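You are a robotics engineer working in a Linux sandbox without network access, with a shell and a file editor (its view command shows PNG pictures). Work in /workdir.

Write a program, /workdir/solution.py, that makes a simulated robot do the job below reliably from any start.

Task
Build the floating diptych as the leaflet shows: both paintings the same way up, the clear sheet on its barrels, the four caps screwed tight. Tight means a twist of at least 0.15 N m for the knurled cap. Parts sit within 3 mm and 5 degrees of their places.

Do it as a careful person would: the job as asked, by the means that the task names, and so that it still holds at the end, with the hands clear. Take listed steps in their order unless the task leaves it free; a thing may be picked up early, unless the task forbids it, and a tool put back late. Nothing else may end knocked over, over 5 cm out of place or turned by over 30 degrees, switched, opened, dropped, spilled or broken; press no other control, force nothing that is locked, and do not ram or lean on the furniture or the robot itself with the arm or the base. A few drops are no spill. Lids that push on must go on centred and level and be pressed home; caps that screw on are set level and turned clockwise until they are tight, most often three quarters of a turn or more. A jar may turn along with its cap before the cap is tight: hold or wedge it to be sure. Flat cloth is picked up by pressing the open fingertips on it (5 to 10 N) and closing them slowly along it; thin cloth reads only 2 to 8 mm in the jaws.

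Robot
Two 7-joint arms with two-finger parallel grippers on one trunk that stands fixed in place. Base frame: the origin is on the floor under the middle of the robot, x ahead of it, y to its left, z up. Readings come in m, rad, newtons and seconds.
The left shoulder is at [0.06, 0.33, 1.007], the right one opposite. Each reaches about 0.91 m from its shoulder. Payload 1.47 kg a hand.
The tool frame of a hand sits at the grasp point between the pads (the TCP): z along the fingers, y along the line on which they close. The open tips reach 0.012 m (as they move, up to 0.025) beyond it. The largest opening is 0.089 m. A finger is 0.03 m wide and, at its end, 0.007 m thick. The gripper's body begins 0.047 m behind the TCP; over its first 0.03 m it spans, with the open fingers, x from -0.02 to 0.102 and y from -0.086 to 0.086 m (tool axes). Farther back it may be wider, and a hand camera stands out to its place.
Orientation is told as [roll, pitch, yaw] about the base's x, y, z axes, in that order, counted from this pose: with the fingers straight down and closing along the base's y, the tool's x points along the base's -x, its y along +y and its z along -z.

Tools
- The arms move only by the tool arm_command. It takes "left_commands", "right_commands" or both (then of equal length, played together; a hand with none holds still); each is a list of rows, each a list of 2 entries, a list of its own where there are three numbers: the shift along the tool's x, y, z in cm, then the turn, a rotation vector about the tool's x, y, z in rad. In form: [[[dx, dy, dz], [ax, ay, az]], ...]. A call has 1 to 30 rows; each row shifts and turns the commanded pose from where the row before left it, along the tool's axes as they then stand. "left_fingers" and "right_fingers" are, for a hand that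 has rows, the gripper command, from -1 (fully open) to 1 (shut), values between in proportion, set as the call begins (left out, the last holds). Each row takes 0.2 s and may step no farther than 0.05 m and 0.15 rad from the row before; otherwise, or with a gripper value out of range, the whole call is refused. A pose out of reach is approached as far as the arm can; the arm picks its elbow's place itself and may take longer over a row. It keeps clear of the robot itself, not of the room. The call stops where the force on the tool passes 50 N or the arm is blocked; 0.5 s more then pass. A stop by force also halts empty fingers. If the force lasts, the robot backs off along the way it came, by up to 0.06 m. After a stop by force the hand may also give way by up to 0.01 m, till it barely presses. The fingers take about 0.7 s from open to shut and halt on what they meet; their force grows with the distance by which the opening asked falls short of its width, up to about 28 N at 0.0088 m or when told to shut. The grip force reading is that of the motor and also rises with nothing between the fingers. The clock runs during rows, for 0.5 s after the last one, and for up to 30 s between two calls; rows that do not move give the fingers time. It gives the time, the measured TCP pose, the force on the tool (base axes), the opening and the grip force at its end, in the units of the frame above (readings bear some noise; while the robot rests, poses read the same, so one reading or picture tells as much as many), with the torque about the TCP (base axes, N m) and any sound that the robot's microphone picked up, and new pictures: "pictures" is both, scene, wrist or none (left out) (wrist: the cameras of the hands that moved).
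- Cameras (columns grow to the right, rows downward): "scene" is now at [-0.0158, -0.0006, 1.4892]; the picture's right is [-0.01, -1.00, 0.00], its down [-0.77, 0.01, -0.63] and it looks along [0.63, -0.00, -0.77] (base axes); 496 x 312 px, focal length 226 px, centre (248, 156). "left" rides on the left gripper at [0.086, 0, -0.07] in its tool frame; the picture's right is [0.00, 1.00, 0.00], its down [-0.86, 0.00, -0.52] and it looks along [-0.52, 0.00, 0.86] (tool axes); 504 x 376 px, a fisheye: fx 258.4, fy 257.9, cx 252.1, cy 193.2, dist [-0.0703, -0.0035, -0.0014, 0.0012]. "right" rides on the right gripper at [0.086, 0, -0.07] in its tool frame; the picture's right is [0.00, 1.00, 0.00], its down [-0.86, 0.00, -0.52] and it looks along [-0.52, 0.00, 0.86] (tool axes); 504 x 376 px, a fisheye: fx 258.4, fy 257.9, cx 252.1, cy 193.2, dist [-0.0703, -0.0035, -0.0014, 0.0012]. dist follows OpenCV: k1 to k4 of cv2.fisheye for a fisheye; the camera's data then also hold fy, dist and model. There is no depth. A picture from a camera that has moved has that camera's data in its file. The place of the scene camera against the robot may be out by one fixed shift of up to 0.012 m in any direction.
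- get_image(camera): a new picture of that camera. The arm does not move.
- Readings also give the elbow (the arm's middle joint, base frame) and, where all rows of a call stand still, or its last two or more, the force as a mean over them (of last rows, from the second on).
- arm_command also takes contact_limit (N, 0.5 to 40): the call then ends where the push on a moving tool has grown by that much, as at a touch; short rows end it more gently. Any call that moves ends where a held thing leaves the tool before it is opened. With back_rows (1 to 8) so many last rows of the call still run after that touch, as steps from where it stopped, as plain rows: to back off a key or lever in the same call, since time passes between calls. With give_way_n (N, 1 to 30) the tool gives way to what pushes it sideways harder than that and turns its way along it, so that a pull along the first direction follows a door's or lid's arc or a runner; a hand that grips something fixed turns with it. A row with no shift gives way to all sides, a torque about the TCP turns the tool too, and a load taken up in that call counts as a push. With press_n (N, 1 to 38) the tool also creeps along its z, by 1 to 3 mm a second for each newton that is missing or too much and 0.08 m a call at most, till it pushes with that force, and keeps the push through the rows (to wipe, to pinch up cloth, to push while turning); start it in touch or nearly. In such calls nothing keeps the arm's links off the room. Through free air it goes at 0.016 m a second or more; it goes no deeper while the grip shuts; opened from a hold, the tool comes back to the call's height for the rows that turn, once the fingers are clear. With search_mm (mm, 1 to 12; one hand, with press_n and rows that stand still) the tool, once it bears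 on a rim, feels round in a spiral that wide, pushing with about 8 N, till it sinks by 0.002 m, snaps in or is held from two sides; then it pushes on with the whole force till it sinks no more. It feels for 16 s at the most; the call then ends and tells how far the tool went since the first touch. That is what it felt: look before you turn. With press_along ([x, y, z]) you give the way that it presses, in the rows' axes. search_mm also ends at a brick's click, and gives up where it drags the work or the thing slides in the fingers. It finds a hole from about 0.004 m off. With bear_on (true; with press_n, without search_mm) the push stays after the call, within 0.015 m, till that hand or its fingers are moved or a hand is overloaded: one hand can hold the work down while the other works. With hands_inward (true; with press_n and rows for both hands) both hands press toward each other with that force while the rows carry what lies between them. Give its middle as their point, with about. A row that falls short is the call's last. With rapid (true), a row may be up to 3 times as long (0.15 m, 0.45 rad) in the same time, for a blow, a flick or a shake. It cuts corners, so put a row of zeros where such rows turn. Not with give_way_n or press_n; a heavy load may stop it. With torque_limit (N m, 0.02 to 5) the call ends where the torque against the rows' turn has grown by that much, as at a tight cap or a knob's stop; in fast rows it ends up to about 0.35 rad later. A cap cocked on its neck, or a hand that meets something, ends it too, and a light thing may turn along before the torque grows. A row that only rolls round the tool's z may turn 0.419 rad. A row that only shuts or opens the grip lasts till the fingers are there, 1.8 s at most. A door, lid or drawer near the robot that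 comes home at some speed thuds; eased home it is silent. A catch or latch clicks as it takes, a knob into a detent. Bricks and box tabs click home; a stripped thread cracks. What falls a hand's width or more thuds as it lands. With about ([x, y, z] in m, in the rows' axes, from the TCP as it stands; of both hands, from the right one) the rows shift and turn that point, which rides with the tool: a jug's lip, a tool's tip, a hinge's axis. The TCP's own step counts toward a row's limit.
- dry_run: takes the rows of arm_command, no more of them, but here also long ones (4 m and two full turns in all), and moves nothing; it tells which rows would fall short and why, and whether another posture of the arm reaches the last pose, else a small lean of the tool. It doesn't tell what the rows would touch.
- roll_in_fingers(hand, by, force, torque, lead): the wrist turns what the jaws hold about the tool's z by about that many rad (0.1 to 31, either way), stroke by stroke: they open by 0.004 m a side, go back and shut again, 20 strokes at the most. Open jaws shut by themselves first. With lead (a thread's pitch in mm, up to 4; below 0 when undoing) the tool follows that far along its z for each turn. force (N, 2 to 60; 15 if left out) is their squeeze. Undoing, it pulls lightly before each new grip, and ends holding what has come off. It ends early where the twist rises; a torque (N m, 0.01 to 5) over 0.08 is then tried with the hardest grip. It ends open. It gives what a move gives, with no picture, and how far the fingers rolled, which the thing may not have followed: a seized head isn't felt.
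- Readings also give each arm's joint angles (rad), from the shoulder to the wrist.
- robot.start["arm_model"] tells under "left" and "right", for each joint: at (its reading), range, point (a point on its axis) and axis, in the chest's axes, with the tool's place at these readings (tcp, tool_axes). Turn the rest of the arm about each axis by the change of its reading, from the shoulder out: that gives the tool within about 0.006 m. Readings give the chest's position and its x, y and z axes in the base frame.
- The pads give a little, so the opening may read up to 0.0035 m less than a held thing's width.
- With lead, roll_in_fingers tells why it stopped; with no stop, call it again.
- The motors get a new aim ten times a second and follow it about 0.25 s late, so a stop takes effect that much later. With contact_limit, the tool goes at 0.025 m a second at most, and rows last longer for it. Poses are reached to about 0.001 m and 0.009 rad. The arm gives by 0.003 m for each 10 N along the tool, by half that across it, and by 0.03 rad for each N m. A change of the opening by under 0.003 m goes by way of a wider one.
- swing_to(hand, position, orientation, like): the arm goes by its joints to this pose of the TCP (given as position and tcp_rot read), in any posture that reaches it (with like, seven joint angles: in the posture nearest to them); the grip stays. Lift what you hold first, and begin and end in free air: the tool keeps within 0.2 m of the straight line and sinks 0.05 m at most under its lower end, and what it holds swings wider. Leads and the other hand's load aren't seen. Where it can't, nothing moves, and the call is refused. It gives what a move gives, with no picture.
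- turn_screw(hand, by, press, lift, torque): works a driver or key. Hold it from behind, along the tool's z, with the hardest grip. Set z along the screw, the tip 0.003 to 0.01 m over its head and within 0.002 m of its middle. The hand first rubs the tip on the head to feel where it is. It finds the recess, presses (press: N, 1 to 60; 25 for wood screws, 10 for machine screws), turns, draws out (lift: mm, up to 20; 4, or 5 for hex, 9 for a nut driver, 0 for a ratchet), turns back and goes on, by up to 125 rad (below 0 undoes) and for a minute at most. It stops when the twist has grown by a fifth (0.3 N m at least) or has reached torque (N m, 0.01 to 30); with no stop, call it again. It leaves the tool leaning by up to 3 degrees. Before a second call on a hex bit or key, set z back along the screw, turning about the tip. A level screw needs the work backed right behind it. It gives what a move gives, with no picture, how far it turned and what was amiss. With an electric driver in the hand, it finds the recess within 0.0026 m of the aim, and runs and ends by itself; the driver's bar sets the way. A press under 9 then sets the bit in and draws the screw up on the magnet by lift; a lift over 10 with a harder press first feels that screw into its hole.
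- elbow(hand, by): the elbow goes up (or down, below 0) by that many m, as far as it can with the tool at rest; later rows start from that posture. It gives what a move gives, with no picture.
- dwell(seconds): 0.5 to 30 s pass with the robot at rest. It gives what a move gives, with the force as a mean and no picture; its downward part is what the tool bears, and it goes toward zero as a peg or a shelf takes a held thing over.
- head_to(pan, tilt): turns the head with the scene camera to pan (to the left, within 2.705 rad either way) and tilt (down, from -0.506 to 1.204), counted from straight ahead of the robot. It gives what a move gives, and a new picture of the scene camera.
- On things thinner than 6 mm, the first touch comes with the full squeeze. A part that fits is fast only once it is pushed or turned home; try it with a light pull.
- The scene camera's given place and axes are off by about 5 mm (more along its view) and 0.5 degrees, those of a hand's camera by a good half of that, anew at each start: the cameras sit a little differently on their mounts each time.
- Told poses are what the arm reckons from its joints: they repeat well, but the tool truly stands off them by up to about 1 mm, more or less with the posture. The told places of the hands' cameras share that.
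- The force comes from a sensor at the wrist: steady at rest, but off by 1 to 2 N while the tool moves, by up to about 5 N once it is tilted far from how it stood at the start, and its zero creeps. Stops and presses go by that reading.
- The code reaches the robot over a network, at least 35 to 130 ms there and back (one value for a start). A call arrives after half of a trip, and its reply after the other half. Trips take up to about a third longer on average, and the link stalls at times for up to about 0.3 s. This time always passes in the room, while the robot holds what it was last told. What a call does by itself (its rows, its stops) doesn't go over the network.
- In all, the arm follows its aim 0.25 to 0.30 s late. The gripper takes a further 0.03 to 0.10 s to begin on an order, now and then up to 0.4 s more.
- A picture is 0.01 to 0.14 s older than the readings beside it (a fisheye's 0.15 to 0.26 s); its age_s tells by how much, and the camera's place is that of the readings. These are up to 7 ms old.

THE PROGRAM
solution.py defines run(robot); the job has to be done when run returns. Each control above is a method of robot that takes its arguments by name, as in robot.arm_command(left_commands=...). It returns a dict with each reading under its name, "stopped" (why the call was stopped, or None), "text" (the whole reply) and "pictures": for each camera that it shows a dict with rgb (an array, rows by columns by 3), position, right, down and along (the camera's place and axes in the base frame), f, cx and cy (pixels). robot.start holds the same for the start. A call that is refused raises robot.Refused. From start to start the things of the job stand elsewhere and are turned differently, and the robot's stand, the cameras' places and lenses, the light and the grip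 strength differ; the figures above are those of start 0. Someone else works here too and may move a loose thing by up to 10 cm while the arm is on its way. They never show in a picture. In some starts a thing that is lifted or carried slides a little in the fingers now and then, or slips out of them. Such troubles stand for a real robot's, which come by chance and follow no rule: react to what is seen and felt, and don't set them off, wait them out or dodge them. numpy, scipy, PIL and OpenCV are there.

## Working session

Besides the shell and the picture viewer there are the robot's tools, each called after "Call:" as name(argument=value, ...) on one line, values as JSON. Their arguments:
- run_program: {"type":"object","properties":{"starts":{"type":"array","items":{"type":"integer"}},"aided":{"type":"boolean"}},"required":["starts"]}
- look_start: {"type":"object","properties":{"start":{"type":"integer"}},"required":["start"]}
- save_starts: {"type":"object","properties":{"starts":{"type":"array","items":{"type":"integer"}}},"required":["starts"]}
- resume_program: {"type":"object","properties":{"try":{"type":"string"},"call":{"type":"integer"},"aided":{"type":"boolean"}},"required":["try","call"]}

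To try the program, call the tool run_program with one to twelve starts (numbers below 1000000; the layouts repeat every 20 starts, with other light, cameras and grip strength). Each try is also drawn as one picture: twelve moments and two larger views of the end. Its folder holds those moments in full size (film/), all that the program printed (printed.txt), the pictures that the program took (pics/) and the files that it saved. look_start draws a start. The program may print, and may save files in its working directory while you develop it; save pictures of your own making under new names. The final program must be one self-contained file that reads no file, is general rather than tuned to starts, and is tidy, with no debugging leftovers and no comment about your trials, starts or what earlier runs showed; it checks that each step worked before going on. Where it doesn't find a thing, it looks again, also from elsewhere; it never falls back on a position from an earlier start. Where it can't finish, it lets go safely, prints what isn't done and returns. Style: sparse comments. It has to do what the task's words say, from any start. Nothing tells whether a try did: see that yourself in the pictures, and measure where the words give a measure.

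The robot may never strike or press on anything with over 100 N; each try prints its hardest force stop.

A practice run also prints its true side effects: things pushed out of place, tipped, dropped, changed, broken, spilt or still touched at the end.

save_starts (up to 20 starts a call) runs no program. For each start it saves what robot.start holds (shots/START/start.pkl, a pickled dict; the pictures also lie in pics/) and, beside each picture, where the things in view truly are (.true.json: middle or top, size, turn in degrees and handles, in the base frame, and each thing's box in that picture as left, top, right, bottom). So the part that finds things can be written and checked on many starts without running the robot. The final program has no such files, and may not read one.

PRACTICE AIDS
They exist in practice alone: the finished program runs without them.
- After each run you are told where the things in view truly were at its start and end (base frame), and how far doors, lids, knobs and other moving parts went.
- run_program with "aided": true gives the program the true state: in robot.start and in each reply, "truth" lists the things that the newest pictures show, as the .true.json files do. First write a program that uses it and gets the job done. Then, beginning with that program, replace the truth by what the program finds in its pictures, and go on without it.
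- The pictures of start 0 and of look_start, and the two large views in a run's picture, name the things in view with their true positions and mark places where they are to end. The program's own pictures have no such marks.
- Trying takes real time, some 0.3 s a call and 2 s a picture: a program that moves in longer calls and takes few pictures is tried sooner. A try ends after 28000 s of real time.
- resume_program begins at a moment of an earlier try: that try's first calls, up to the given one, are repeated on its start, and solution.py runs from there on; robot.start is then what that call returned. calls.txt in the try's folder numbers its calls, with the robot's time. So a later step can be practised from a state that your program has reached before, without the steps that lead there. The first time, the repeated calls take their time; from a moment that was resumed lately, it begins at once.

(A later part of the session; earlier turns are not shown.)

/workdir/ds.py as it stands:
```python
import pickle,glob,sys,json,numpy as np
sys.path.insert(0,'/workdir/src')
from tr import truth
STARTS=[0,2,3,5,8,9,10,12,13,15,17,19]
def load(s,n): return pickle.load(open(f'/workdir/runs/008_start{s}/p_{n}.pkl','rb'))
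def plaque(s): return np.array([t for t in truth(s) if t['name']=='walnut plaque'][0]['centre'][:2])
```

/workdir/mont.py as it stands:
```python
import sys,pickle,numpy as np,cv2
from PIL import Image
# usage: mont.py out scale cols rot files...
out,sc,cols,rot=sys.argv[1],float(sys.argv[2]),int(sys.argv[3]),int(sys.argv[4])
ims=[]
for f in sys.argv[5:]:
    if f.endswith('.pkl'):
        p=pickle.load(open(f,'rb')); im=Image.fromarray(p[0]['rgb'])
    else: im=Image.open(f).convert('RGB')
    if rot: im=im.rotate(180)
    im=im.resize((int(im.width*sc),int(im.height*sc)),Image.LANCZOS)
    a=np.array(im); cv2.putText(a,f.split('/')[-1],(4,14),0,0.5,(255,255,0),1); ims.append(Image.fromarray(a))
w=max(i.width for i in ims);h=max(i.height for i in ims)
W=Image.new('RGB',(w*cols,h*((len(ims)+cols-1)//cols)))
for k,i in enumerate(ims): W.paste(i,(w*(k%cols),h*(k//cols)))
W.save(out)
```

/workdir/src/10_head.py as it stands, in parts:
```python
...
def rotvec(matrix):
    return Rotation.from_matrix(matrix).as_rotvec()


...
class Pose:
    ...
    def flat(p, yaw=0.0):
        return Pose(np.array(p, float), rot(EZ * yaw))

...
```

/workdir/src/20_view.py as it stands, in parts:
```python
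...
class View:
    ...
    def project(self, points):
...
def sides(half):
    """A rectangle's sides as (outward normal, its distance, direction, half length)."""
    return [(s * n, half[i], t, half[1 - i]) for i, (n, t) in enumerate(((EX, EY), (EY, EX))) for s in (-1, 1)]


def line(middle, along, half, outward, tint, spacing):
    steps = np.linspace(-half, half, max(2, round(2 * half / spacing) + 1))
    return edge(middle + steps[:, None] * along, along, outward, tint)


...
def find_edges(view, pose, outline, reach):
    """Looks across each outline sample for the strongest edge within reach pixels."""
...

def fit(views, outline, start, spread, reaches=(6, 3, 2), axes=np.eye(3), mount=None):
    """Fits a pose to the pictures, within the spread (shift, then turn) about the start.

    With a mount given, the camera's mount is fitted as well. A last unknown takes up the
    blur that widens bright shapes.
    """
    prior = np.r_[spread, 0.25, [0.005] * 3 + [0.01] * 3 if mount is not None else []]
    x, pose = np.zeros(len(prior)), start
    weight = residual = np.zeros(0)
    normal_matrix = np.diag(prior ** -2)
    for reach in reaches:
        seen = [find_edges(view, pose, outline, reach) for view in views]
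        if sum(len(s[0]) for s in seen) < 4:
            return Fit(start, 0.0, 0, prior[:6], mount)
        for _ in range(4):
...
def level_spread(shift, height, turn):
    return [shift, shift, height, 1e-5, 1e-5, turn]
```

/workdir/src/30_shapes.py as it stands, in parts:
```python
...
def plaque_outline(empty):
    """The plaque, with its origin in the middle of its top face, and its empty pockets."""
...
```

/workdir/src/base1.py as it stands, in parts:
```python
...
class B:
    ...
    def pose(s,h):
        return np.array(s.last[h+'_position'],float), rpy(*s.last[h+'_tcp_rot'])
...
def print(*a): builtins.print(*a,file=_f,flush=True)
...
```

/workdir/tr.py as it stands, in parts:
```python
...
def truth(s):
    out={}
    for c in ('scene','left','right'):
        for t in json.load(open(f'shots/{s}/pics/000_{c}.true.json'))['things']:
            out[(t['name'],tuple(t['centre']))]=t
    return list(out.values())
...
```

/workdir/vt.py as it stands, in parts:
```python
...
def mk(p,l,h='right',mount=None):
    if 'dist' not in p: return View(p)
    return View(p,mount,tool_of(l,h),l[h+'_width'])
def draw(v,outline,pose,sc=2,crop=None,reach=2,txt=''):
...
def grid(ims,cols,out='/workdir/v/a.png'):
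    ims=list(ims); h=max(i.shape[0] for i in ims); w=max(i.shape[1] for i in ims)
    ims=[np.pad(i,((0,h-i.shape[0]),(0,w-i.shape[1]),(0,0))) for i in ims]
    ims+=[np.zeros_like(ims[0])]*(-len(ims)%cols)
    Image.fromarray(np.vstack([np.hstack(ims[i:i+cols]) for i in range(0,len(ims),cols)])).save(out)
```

View /workdir/v/a.png

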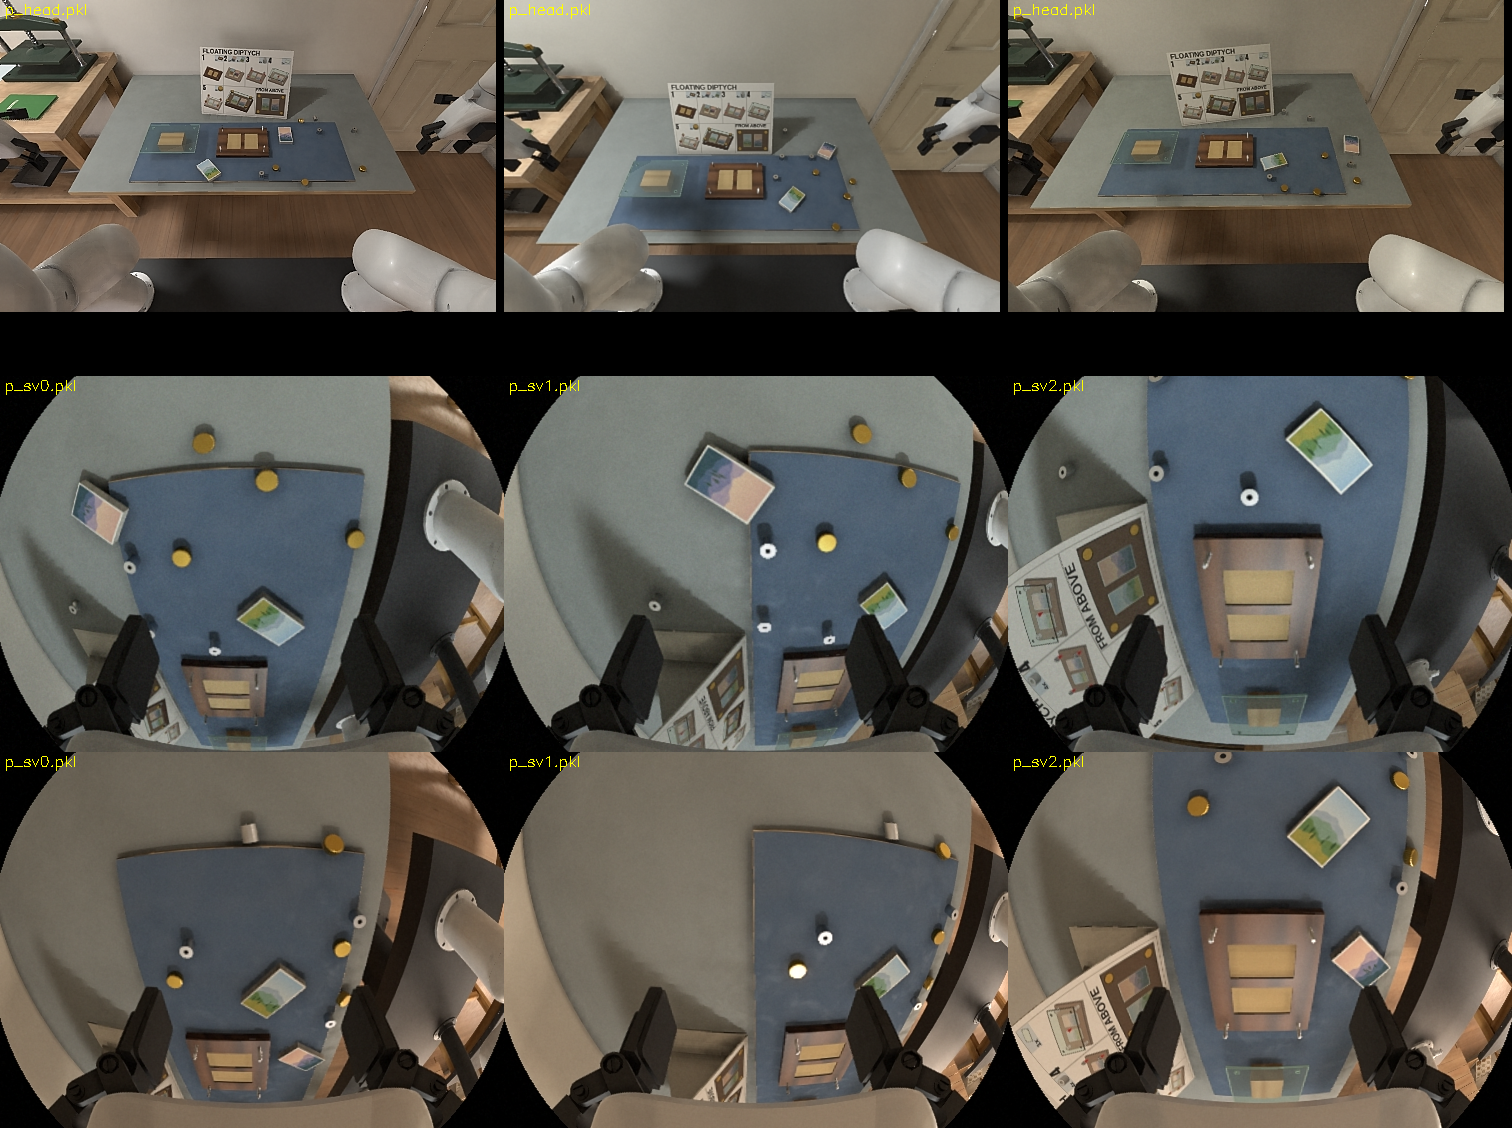

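```bash
cd /workdir && cat > t2.py <<'EOF'
from vt import *
ims=[]
for s,h in((0,'left'),(12,'right')):
    vs=[mk(*load(s,f'c{h[0]}{k}'),h) for k in range(4)]
    P=Pose.flat([*plaque(s),0.767]); ol=plaque_outline(POCKET_Y)
    f=fit(vs,ol,P,level_spread(0.01,0.01,0.05),(12,8,4,2,2),mount=np.zeros(6))
    print(f.mount*1000,(f.pose.p-P.p)*1000,[load(s,f'c{h[0]}{k}')[0].get('age_s') for k in range(4)])
    ims+=[draw(v,ol,f.pose,2)[40:600,120:900] for v in vs[1:4:2]]
grid(ims,2)
EOF
python t2.py; grep -n "get_image\|arm_command" runs/008_start12/calls.txt | head -30 | cut -c1-200
```

```text
[-0.06  3.3  -1.95  3.2  -6.82 18.37] [-0.85 -0.13 -0.26] [0.231, 0.239, 0.223, 0.232]
[ 1.83  0.36  0.75 -1.31 -6.64 11.39] [-0.02 -0.7  -0.91] [0.22, 0.199, 0.199, 0.211]
4:4 10.4 s arm_command
5:5 10.5 s get_image
6:6 12.4 s arm_command
7:7 12.5 s get_image
8:8 14.7 s arm_command
9:9 14.8 s get_image
10:10 16.7 s arm_command
11:11 16.8 s get_image
12:12 20.6 s arm_command
13:13 20.7 s get_image
14:14 22.3 s arm_command
15:15 22.4 s get_image
16:16 26.4 s arm_command
17:17 26.5 s get_image
18:18 28.6 s arm_command
19:19 28.7 s get_image
20:20 30.1 s arm_command
21:21 30.2 s get_image
22:22 31.6 s arm_command
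23:23 31.7 s get_image
24:24 33.4 s arm_command
25:25 33.4 s get_image
26:26 35.1 s arm_command
27:27 35.1 s get_image
28:28 37.2 s arm_command
29:29 37.3 s get_image
30:30 39.3 s arm_command
31:31 39.4 s get_image
32:32 40.6 s arm_command
33:33 40.7 s get_image
```

View /workdir/v/a.png

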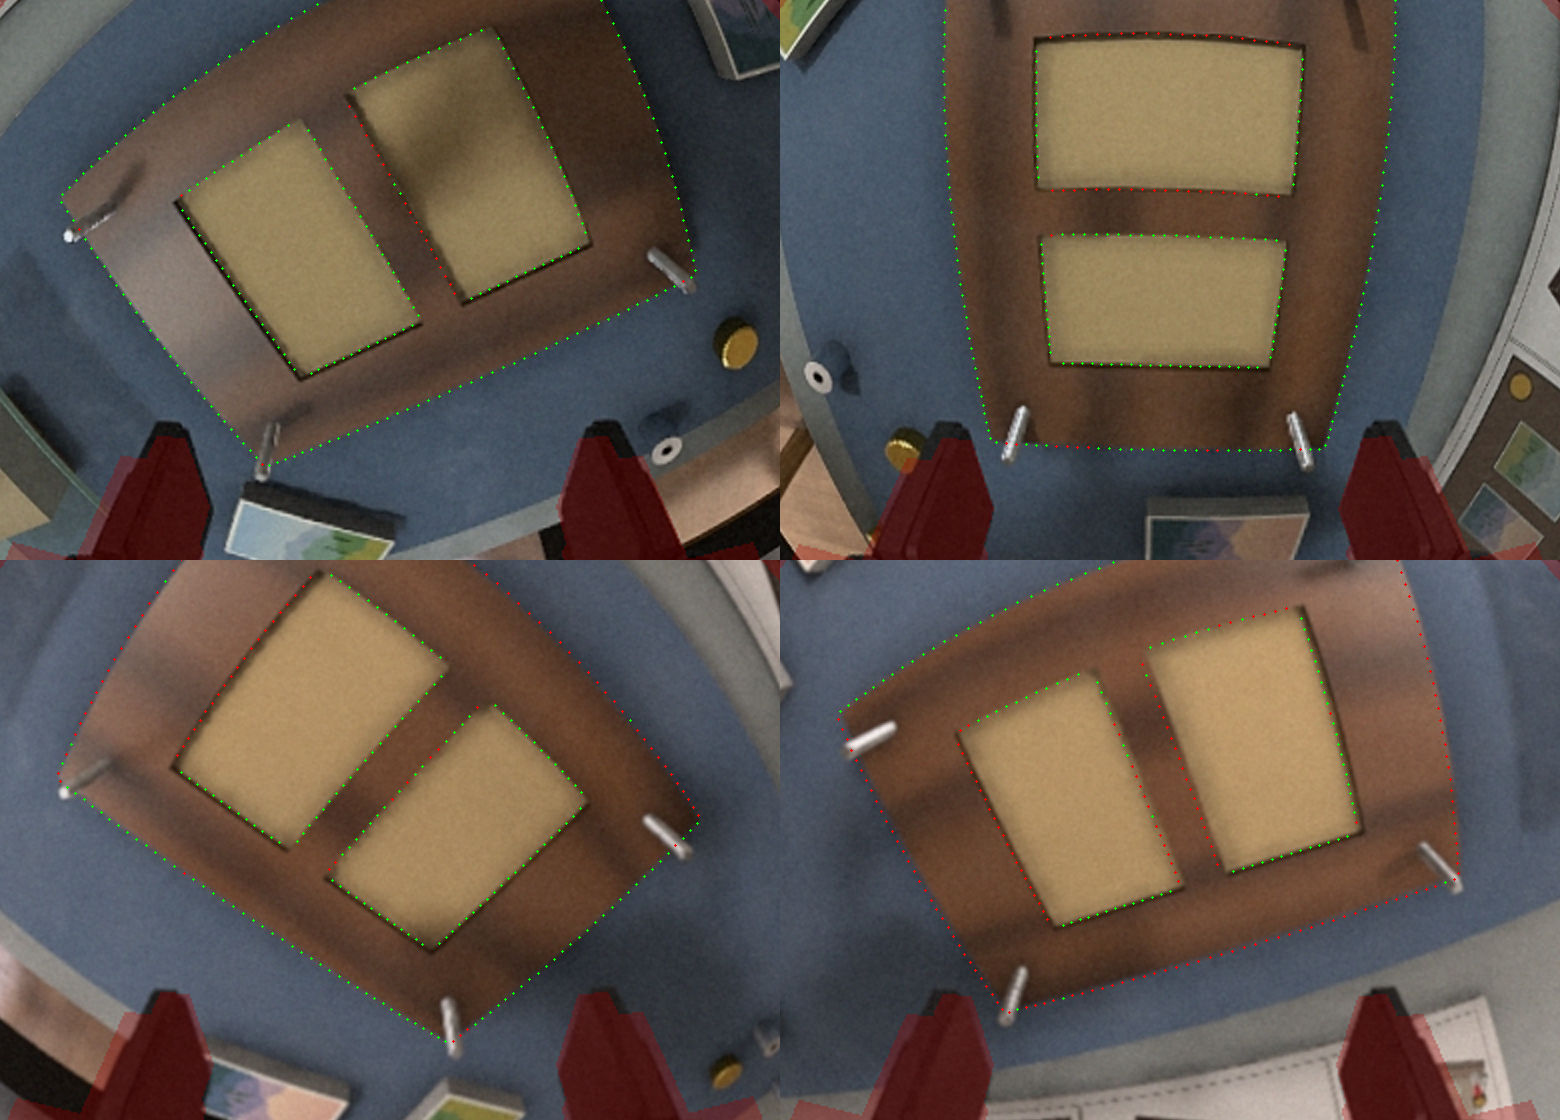

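```bash
cd /workdir && cat > t2.py <<'EOF'
from vt import *
M=pickle.load(open('mounts.pkl','rb'))
th=np.array([0.080,0.110,0.018,0.080,0.110, 0.046,0.029,0.037,0.004,0.046,0.029])
def mko(th):
    def outline(eye):
        parts=[]
        for (n,d,t,l),(n2,d2,_,_) in zip(sides(th[0:2]),sides(th[3:5])):
            if eye@n>d: parts.append(line(n*d2-EZ*th[2],t,l-0.004,n,WARM,0.005))
            else: parts.append(line(n*d,t,l-0.004,n,WARM,0.005))
        for s in(1,-1):
            m=EY*s*th[7]
            for (n,d,t,l),(_,d2,_,_) in zip(sides(th[5:7]),sides(th[9:11])):
                if (eye-m)@n<d: parts.append(line(m+n*d2-EZ*th[8],t,0.8*(0.029 if n[0] else 0.046),n,LIGHT,0.004))
                else: parts.append(line(m+n*d,t,0.8*(0.029 if n[0] else 0.046),n,LIGHT,0.004))
        return parts
    return outline
V=[]
for s in STARTS:
  for h in('right','left'):
    for k in range(4):
        v=mk(*load(s,f'c{h[0]}{k}'),h,M[s,h]); V.append([s,h,k,v,Pose.flat([*plaque(s),0.767])])
free=[0,2,3,4,5,6,7,8,9,10]
for it in range(3):
    A=np.zeros((len(th)+4,)*2);b=np.zeros(len(th)+4);rr=[]
    for e in V:
        s,h,k,v,P=e; ol=mko(th)
        f=fit([v],ol,P,[0.01]*3+[0.03]*3,(4,3,2)); e[4]=P=f.pose
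        # full sample bookkeeping
        samples=np.concatenate(ol(P.local(v.eye.p)))
        local,normal,found,w,_=find_edges(v,P,ol,2)
        idx=[np.argmin(np.abs(samples[:,0]-l).sum(1)) for l in local]
        pts=P.at(local); uv=v.project(pts); r=((found-uv)*normal).sum(1)
        g=np.stack([((v.project(pts+1e-5*e_)-uv)*normal).sum(1) for e_ in np.eye(3)],1)/1e-5
        Jp=np.hstack([g,np.cross(pts-P.p,g)])
        Jt=[]
        for i in range(len(th)):
            t2=th.copy(); t2[i]+=1e-6
            s2=np.concatenate(mko(t2)(P.local(v.eye.p)))
            Jt.append(((P.at(s2[idx,0])-pts)*g).sum(1)/1e-6 if len(s2)==len(samples) else 0*r)
        outer=(np.abs(local[:,0])>0.07)|(np.abs(local[:,1])>0.1)
        Jt+= [outer*1.0,(~outer)*1.0]
        Jt+= [normal[:,0]*(uv[:,0]-v.centre[0])/100+normal[:,1]*(uv[:,1]-v.centre[1])/100, 0*r]
        Jt=np.array(Jt).T
        W=w/(1+(r/0.6)**2)
        Hpp=Jp.T@(Jp*W[:,None]); Hpt=Jp.T@(Jt*W[:,None])
        S=np.linalg.solve(Hpp,Hpt)
        A+=Jt.T@(Jt*W[:,None])-Hpt.T@S; b+=Jt.T@(W*r)-S.T@(Jp.T@(W*r)); rr.append(f.share)
    pr=np.array([1e-7,1e-7]+[1e-3]*9+[1,1,1,1]); 
    d=np.linalg.solve(A+np.diag(0.2/pr**2),b); th+=d[:len(th)]
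    print(th*1000,d[len(th):],np.mean(rr),np.min(rr))
for s,h,k,v,P in V[:32]:
    print(s,h,k,(P.p-[*plaque(s),0.767])*1000,rotvec(P.R)*1000)
EOF
python t2.py
```

```text
[ 80.   110.    18.    80.   110.    46.23  29.52  36.84   3.84  46.15  29.1 ] [-1.56 -1.12  0.73  0.  ] 0.9181773485311279 0.822463768115942
[ 80.   110.    18.    80.   110.    46.28  29.58  36.84   3.88  46.17  29.12] [-1.64 -1.16  0.89  0.  ] 0.9181970000632685 0.7644927536231884
[ 80.   110.    18.    80.   110.    46.28  29.56  36.84   3.89  46.16  29.12] [-1.64 -1.14  0.89  0.  ] 0.9188170283748365 0.7971014492753623
0 right 0 [ 0.48 -0.45  1.23] [ 4.33  3.   -0.48]
0 right 1 [ 0.38 -0.43  0.76] [ 2.88 -2.2   2.48]
0 right 2 [ 0.25 -0.18  1.36] [ 0.25  3.56 -0.11]
0 right 3 [ 0.14 -0.21  0.26] [4.87 6.49 1.15]
0 left 0 [0.14 0.08 1.93] [  3.86   2.57 -16.26]
0 left 1 [-0.46 -0.37  1.23] [ -4.03  -0.02 -18.15]
0 left 2 [-0.81 -0.28  1.09] [  4.08   4.19 -17.97]
0 left 3 [-1.04  0.38  0.93] [ -0.17  -1.44 -20.5 ]
2 right 0 [ 1.33 -0.92  3.08] [  5.39   4.53 -10.55]
2 right 1 [ 1.2  -0.01  2.08] [  0.74  -2.78 -10.88]
2 right 2 [ 1.29 -0.26  3.22] [ 4.07  2.78 -9.12]
2 right 3 [ 1.14 -0.1   2.65] [  3.75   3.53 -11.55]
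2 left 0 [0.98 0.14 1.43] [-1.62  5.13 12.44]
2 left 1 [ 1.29 -0.28  1.83] [ 2.52 -4.15  9.12]
2 left 2 [1.14 0.26 1.24] [-4.98  5.93  9.9 ]
2 left 3 [ 1.11 -0.01  0.67] [-1.05  8.06  8.08]
3 right 0 [-0.76 -0.12  0.31] [  2.82   6.86 -15.21]
3 right 1 [-0.98  0.53  0.55] [  0.58   0.9  -15.26]
3 right 2 [-0.77  0.26  0.94] [  2.18   8.51 -10.39]
3 right 3 [-1.05  0.37  0.9 ] [  9.09   4.53 -14.87]
3 left 0 [-0.84 -1.02  0.46] [0.51 6.97 0.62]
3 left 1 [-0.38 -0.32  0.07] [-1.79  0.47 -1.8 ]
3 left 2 [-0.23 -0.48  0.69] [-4.39  8.7  -1.42]
3 left 3 [-0.16 -0.75  0.01] [-1.76  2.18 -2.97]
5 right 0 [0.65 0.09 2.64] [0.21 1.49 3.97]
5 right 1 [ 0.95 -0.07  2.2 ] [0.69 2.09 2.04]
5 right 2 [0.6  0.05 3.35] [-0.53  1.46  3.43]
5 right 3 [ 0.46 -0.22  2.34] [2.32 6.91 3.25]
5 left 0 [ 0.46 -0.6  -0.01] [-0.26  5.09 11.15]
5 left 1 [ 0.66 -0.2  -0.08] [2.06 0.49 8.56]
5 left 2 [ 0.79 -0.12 -0.09] [-2.44 10.13  9.31]
5 left 3 [ 0.98  0.25 -0.28] [-1.87  6.94 10.17]
```

```bash
cd /workdir && cat > t3.py <<'EOF'
from vt import *
M=pickle.load(open('mounts.pkl','rb'))
ims=[]
for s,h in((0,'left'),(12,'right'),(17,'left')):
    for k in range(4):
        p,l=load(s,f'c{h[0]}{k}')
        v=mk(p,l,h,M[s,h]); P=Pose.flat([*plaque(s),0.767]); ol=plaque_outline(POCKET_Y)
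        f=fit([v],ol,P,[0.01]*3+[0.03]*3,(4,3,2)); P=f.pose
        local,normal,found,w,_=find_edges(v,P,ol,3)
        uv=v.project(P.at(local)); r=((found-uv)*normal).sum(1)
        im=(v.image*0.8).astype(np.uint8).copy()
        for a,n,ri in zip(uv,normal,r):
            cv2.line(im,tuple(a.round().astype(int).tolist()),tuple((a+n*ri*12).round().astype(int).tolist()),(255,255,0) if ri>0 else (0,255,255),1)
        ims.append(im[:300,30:470]); print(s,h,k,f.share,(P.p-[*plaque(s),0.767])*1000,rotvec(P.R)*1000,p['f'],p['fy'],p['cx'],p['cy'],p['dist'])
grid(ims,4)
EOF
python t3.py
```

```text
0 left 0 0.8921933085501859 [0.4  0.09 1.1 ] [  4.6    4.9  -16.32] 258.4 257.9 252.1 193.2 [-0.07 -0.   -0.    0.  ]
0 left 1 0.9261992619926199 [-0.71 -0.43  0.27] [ -2.46  -0.86 -18.31] 258.4 257.9 252.1 193.2 [-0.07 -0.   -0.    0.  ]
0 left 2 0.8964285714285715 [-0.76 -0.35 -0.4 ] [  5.     4.94 -18.2 ] 258.4 257.9 252.1 193.2 [-0.07 -0.   -0.    0.  ]
0 left 3 0.9058823529411765 [-1.03  0.28 -0.06] [ -0.37  -1.44 -20.35] 258.4 257.9 252.1 193.2 [-0.07 -0.   -0.    0.  ]
12 right 0 0.9073359073359073 [ 0.72 -0.95  0.62] [ 4.72 -4.1  -9.55] 258.4 257.9 252.1 193.2 [-0.07 -0.   -0.    0.  ]
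12 right 1 0.8992537313432836 [-0.33 -0.97 -1.39] [-2.   -1.75 -6.95] 258.4 257.9 252.1 193.2 [-0.07 -0.   -0.    0.  ]
12 right 2 0.9501779359430605 [ 0.24 -0.71 -1.29] [ 0.7   9.64 -4.38] 258.4 257.9 252.1 193.2 [-0.07 -0.   -0.    0.  ]
12 right 3 0.8731884057971014 [-0.12  1.08 -1.08] [-0.1   5.45 -6.18] 258.4 257.9 252.1 193.2 [-0.07 -0.   -0.    0.  ]
17 left 0 0.8639705882352942 [ 0.24 -1.79 -0.18] [ 2.86 12.96 -4.3 ] 258.4 257.9 252.1 193.2 [-0.07 -0.   -0.    0.  ]
17 left 1 0.9296296296296296 [-0.33 -0.54 -0.24] [-2.51 -1.02 -8.13] 258.4 257.9 252.1 193.2 [-0.07 -0.   -0.    0.  ]
17 left 2 0.9328621908127208 [ 0.06 -0.46 -1.18] [-1.79  8.12 -8.85] 258.4 257.9 252.1 193.2 [-0.07 -0.   -0.    0.  ]
17 left 3 0.90625 [-0.05 -0.61 -1.89] [ 2.84 -2.08 -8.28] 258.4 257.9 252.1 193.2 [-0.07 -0.   -0.    0.  ]
```

View /workdir/v/a.png

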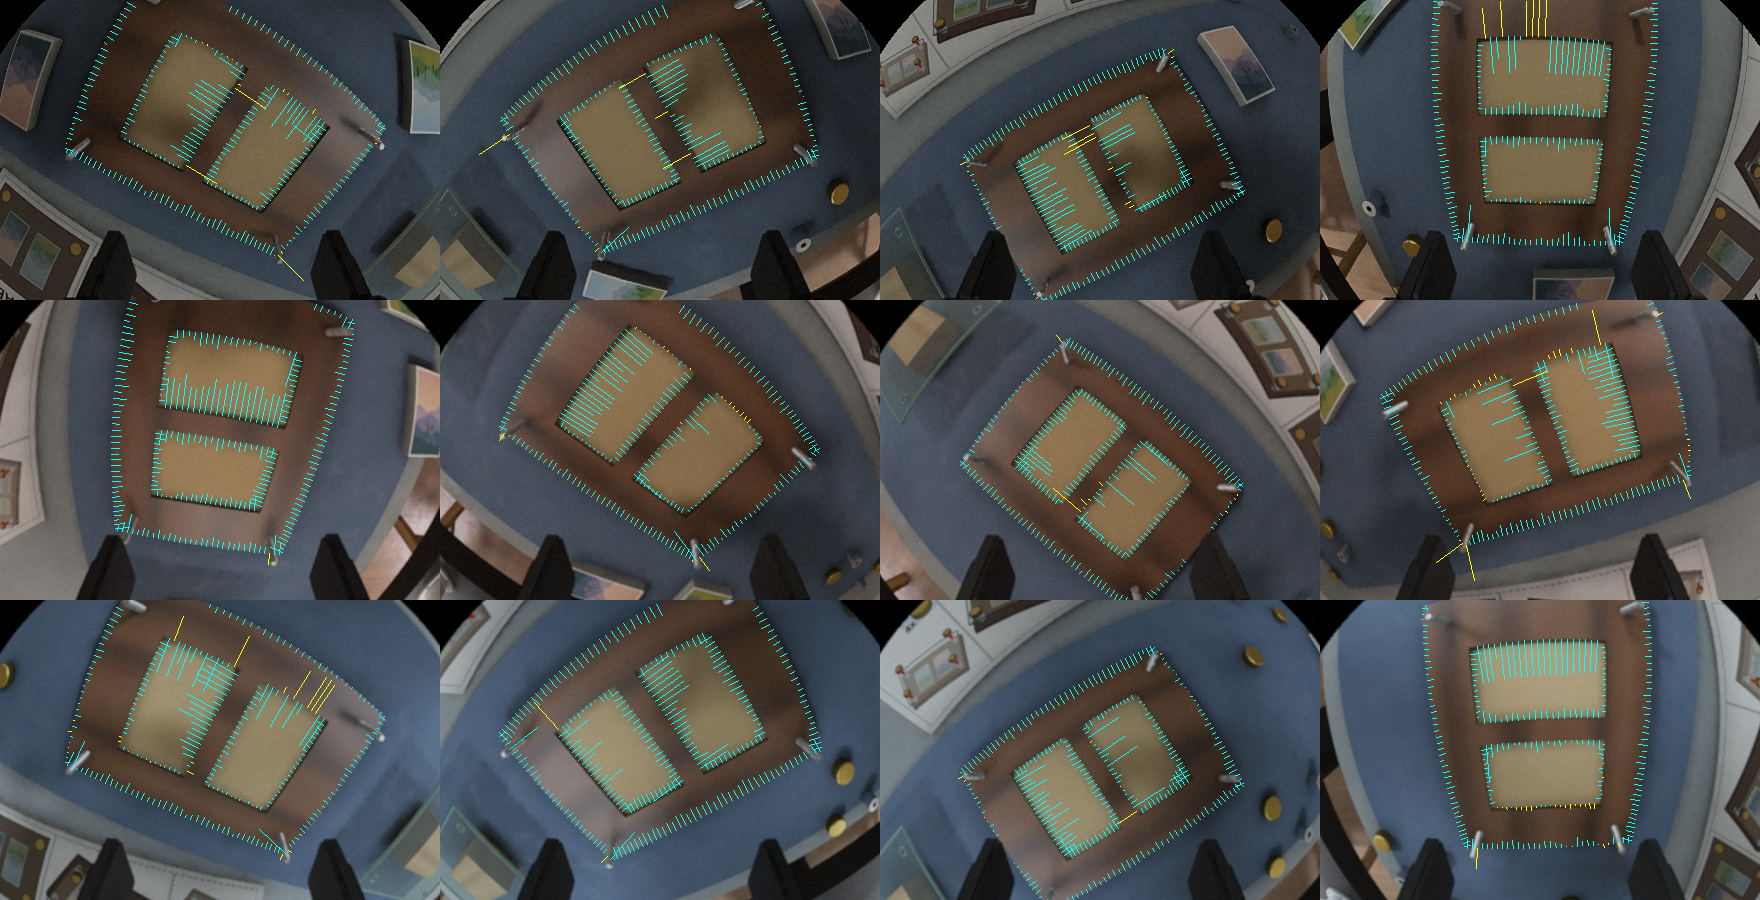

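```bash
cd /workdir && sed -i 's/prior = np.r_\[spread, 0.25, /prior = np.r_[spread, blur, /; s/axes=np.eye(3), mount=None):/axes=np.eye(3), mount=None, blur=0.25):/' src/20_view.py && cat > t1.py <<'EOF'
from vt import *
M={};E=[]
for s in STARTS:
  for h in('right','left'):
    vs=[mk(*load(s,f'c{h[0]}{k}'),h) for k in range(4)]
    P=Pose.flat([*plaque(s),0.767]); ol=plaque_outline([])
    f=fit(vs,ol,P,[0.01]*3+[0.003,0.003,0.05],(12,8,4,2,2),mount=np.zeros(6),blur=1e-3); M[s,h]=f.mount
    per=[fit([v],ol,f.pose,[0.01]*3+[0.03]*3,(3,2),blur=1e-3) for v in vs]
    print(s,h[0],(f.pose.p-P.p)*1000,rotvec(f.pose.R)*1000,'sh %.2f'%f.share,f.mount*1000,'per',np.abs([q.pose.p-f.pose.p for q in per]).max(0)*1000,'%.2f'%min(q.share for q in per))
    E.append(np.r_[f.pose.p-P.p,rotvec(f.pose.R),f.mount]*1000)
print(np.mean(E,0),np.std(E,0),sep='\n')
pickle.dump(M,open('mounts.pkl','wb'))
EOF
python t1.py
```

```text
0 r [ 0.49 -0.32 -0.97] [ 4.71  3.45 -0.46] sh 0.97 [ 1.25  2.58  2.51 -1.19  3.78 -4.59] per [0.19 0.61 0.3 ] 0.96
0 l [-0.68 -0.57 -1.15] [  4.95  -2.84 -18.4 ] sh 0.83 [  2.05   2.57  -2.25   2.64 -14.14  14.55] per [0.35 1.07 1.25] 0.97
2 r [1.09 0.07 0.92] [ 0.9  -2.38 -9.93] sh 0.98 [ 1.45 -1.68 -2.11 -3.98  0.01  2.29] per [0.25 0.34 0.34] 0.97
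2 l [ 0.93  0.11 -0.54] [0.84 0.07 6.18] sh 0.97 [-1.69  1.6  -6.86 -4.24  3.78 -2.07] per [0.25 0.6  0.48] 0.96
3 r [-1.05  0.51 -1.08] [ -0.26   0.95 -11.54] sh 0.95 [-1.85 -0.52 -5.31 -3.65 -7.36 15.48] per [0.34 0.37 0.6 ] 0.97
3 l [-0.7  -0.49 -1.24] [-1.25 -2.84 -1.52] sh 0.95 [-1.11  1.07 -4.84 -4.11  5.63  3.1 ] per [0.27 0.83 0.57] 0.96
5 r [ 0.44 -0.03  1.08] [ 1.5  -1.26  6.09] sh 0.97 [-0.48 -0.79  0.73 13.72  1.64 -6.95] per [0.17 0.25 0.4 ] 0.97
5 l [ 0.54 -0.24 -1.98] [1.18 1.06 7.78] sh 0.98 [-1.87 -0.82 -0.6  -4.16  6.65 -4.69] per [0.37 0.69 0.43] 0.98
8 r [-0.18  0.9  -1.21] [2.81 6.26 4.6 ] sh 0.96 [ 1.25 -0.7   5.58  0.14  2.79 -1.09] per [0.49 0.6  0.24] 0.96
8 l [-0.65  0.2  -1.39] [-0.23  2.23  1.15] sh 0.98 [-2.4   0.9   3.   -0.58  4.95 -5.13] per [0.45 0.45 0.65] 0.97
9 r [-0.37  0.47  1.13] [ 2.33  0.56 -1.37] sh 0.96 [-0.23  2.89  1.26  5.12 -4.15 -1.95] per [0.17 0.27 0.59] 0.95
9 l [-0.64  0.11 -0.51] [ 2.42  2.45 -0.79] sh 0.95 [-1.37  2.94 -3.25 -2.1  -7.17 -2.28] per [0.32 0.56 0.57] 0.97
10 r [ 0.67 -0.6  -1.59] [ 3.18  3.37 -8.99] sh 0.95 [ 0.33 -1.78 -1.58 -3.9  -7.58  1.16] per [0.48 0.93 0.42] 0.97
10 l [ 0.   -0.16 -0.86] [ 1.92  2.28 -1.4 ] sh 0.97 [-2.75  3.41 -2.19  2.27 -1.3   0.87] per [0.35 0.29 0.46] 0.96
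12 r [-0.06  0.4  -2.88] [ 0.96 -1.97 -8.01] sh 0.75 [  5.22  -1.04   1.37  -4.41 -21.08   8.29] per [0.89 1.67 1.24] 0.96
12 l [-0.62 -0.43 -1.39] [-1.69  3.18 -2.48] sh 0.93 [-1.37 -4.39 -4.46  3.98  1.87 -1.08] per [0.1  0.9  0.89] 0.97
13 r [ 0.23 -0.19 -2.18] [-1.44 -2.24  6.91] sh 0.95 [-1.    0.93  3.08  6.81 -1.41 -8.8 ] per [0.19 0.36 0.73] 0.97
13 l [ 0.78  0.12 -1.73] [ 0.76  0.08 -1.46] sh 0.98 [ 3.75  1.2   0.3  -3.77 -5.    7.05] per [0.3  0.54 0.39] 0.96
15 r [ 0.66 -0.71 -0.75] [0.29 1.49 2.32] sh 0.96 [ 3.58  4.23  0.09  4.8  -1.92 -2.48] per [0.16 0.37 0.29] 0.96
15 l [ 0.07 -0.98 -0.78] [ 1.05 -0.09 -4.03] sh 0.98 [ 0.65 -1.02 -7.14  4.03 -4.32  5.37] per [0.16 0.29 0.31] 0.98
17 r [ 0.03 -0.56 -0.9 ] [1.58 0.59 3.43] sh 0.94 [ 1.65  3.9  -3.05  2.47 -0.74 -5.54] per [0.2  0.92 0.34] 0.96
17 l [-0.39 -0.98 -2.  ] [ 4.26 -1.86 -3.92] sh 0.87 [-0.09 -2.89 -0.69 -7.6   0.66  0.43] per [0.39 0.94 1.1 ] 0.97
19 r [ 0.45 -0.59  1.07] [-0.27  2.29 -7.06] sh 0.97 [-0.77 -1.69  0.12  2.33 -7.32 -2.16] per [0.28 0.89 0.35] 0.97
19 l [-0.89 -0.5  -0.43] [ 1.28  2.01 -2.53] sh 0.98 [-0.94  1.15 -0.63 -0.14 -1.84  4.6 ] per [0.27 0.56 0.37] 0.97
[ 0.01 -0.19 -0.89  1.32  0.7  -1.89  0.14  0.5  -1.12  0.19 -2.23  0.6 ]
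[0.61 0.47 1.03 1.76 2.3  6.31 2.01 2.22 3.15 4.71 6.31 6.06]
```

```bash
cd /workdir && cat > t4.py <<'EOF'
from vt import *
M=pickle.load(open('mounts.pkl','rb'))
ims=[]
for s in STARTS:
    for k in range(10):
        try: p,l=load(s,f'o{k}')
        except: continue
        t=l['aim']
        if t['tilt']>3 and 'paint' not in t['name']:
            v=mk(p,l,'right',M[s,'right']); v.clear[:]=1
            ims.append(draw(v,None,Pose.flat(t['centre']),2,50,txt=f"{s} o{k} {t['name'][-6:]} {t['tilt']}")); print(s,k,t['name'],t['centre'],t['yaw'],t['tilt'],np.array(t['centre'][:2])-plaque(s)+[0.03,0])
for s in(0,3,12,19):
    t=[t for t in truth(s) if 'barrel' in t['name'] and t['tilt']>3]
    for tt in t:
      for k in range(3):
        v=mk(*load(s,f'sv{k}'),'right',M[s,'right']); v.clear[:]=1
        uv=v.project(np.array(tt['centre']))
        if 0<uv[0]<504 and 0<uv[1]<340: ims.append(draw(v,None,Pose.flat(tt['centre']),4,25,txt=f"{s} sv{k}"))
grid(ims,7)
EOF
python t4.py
```

```text
0 1 knurled cap [0.777, -0.256, 0.753] -141.0 32 [ 0.17 -0.28]
0 3 spacer barrel [0.794, -0.33, 0.749] 93.0 90 [ 0.19 -0.35]
0 6 knurled cap [0.433, -0.22, 0.753] -61.0 33 [-0.17 -0.24]
3 2 knurled cap [0.282, -0.175, 0.752] -165.0 30 [-0.17 -0.19]
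3 5 knurled cap [0.338, -0.427, 0.753] -76.0 35 [-0.12 -0.45]
3 6 spacer barrel [0.439, -0.437, 0.749] -170.0 90 [-0.02 -0.46]
5 6 knurled cap [0.233, -0.314, 0.753] -153.0 33 [-0.17 -0.43]
9 8 knurled cap [0.677, -0.348, 0.753] -109.0 32 [ 0.17 -0.32]
9 9 knurled cap [0.631, -0.479, 0.752] -19.0 28 [ 0.13 -0.45]
12 8 spacer barrel [0.534, -0.332, 0.749] -1.0 90 [-0.02 -0.45]
19 5 knurled cap [0.552, -0.427, 0.753] 25.0 33 [-0.   -0.45]
19 6 knurled cap [0.384, -0.229, 0.753] 87.0 39 [-0.17 -0.25]
19 7 spacer barrel [0.361, -0.173, 0.749] -96.0 90 [-0.19 -0.19]
```

View /workdir/v/a.png

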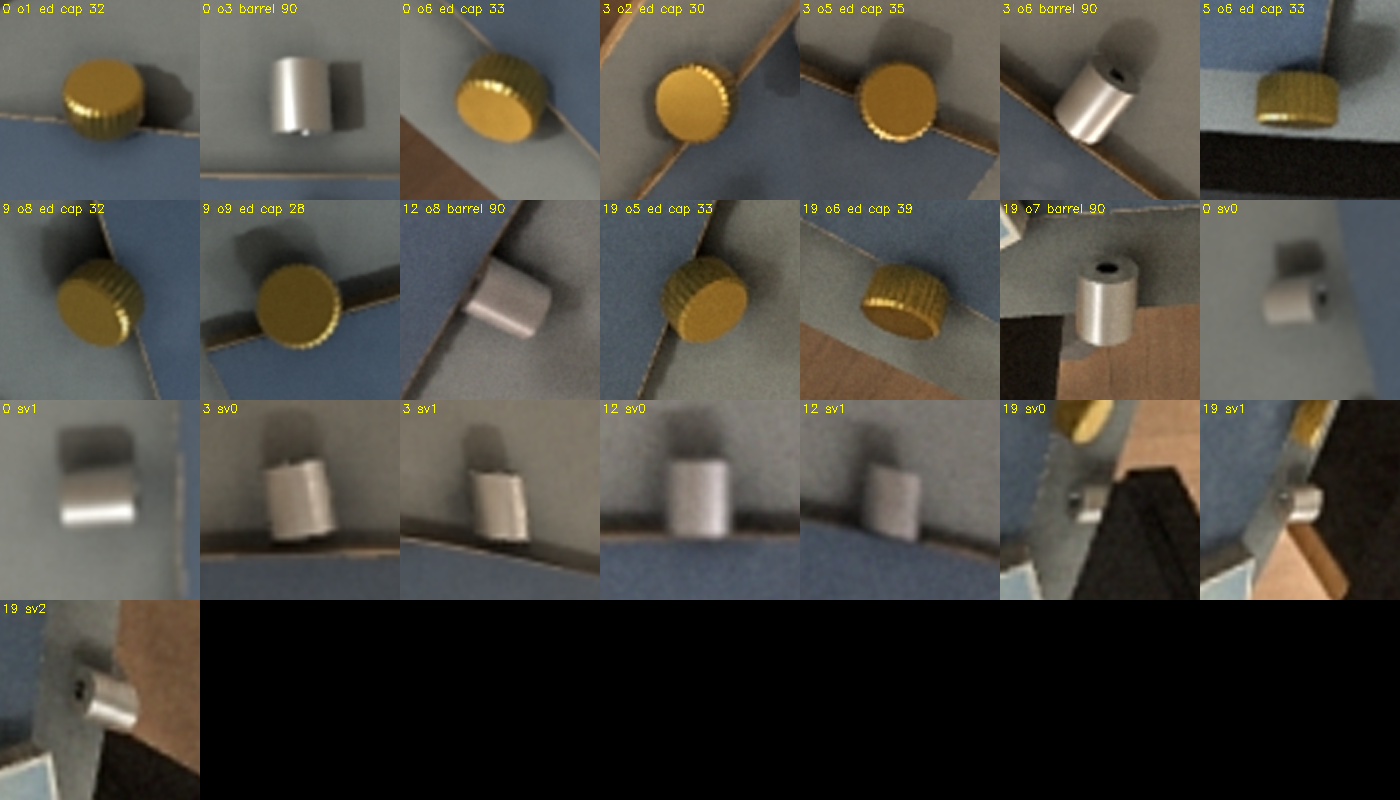

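```bash
cd /workdir && python mont.py v/a.png 0.8 4 0 runs/005_start7/p_{3,4,5,6,9,10,11,12}.pkl runs/006_start7/p_{1,4,8,12}.pkl runs/007_start7/p_{2,3,5,33}.pkl
```

```text
(no output)
```

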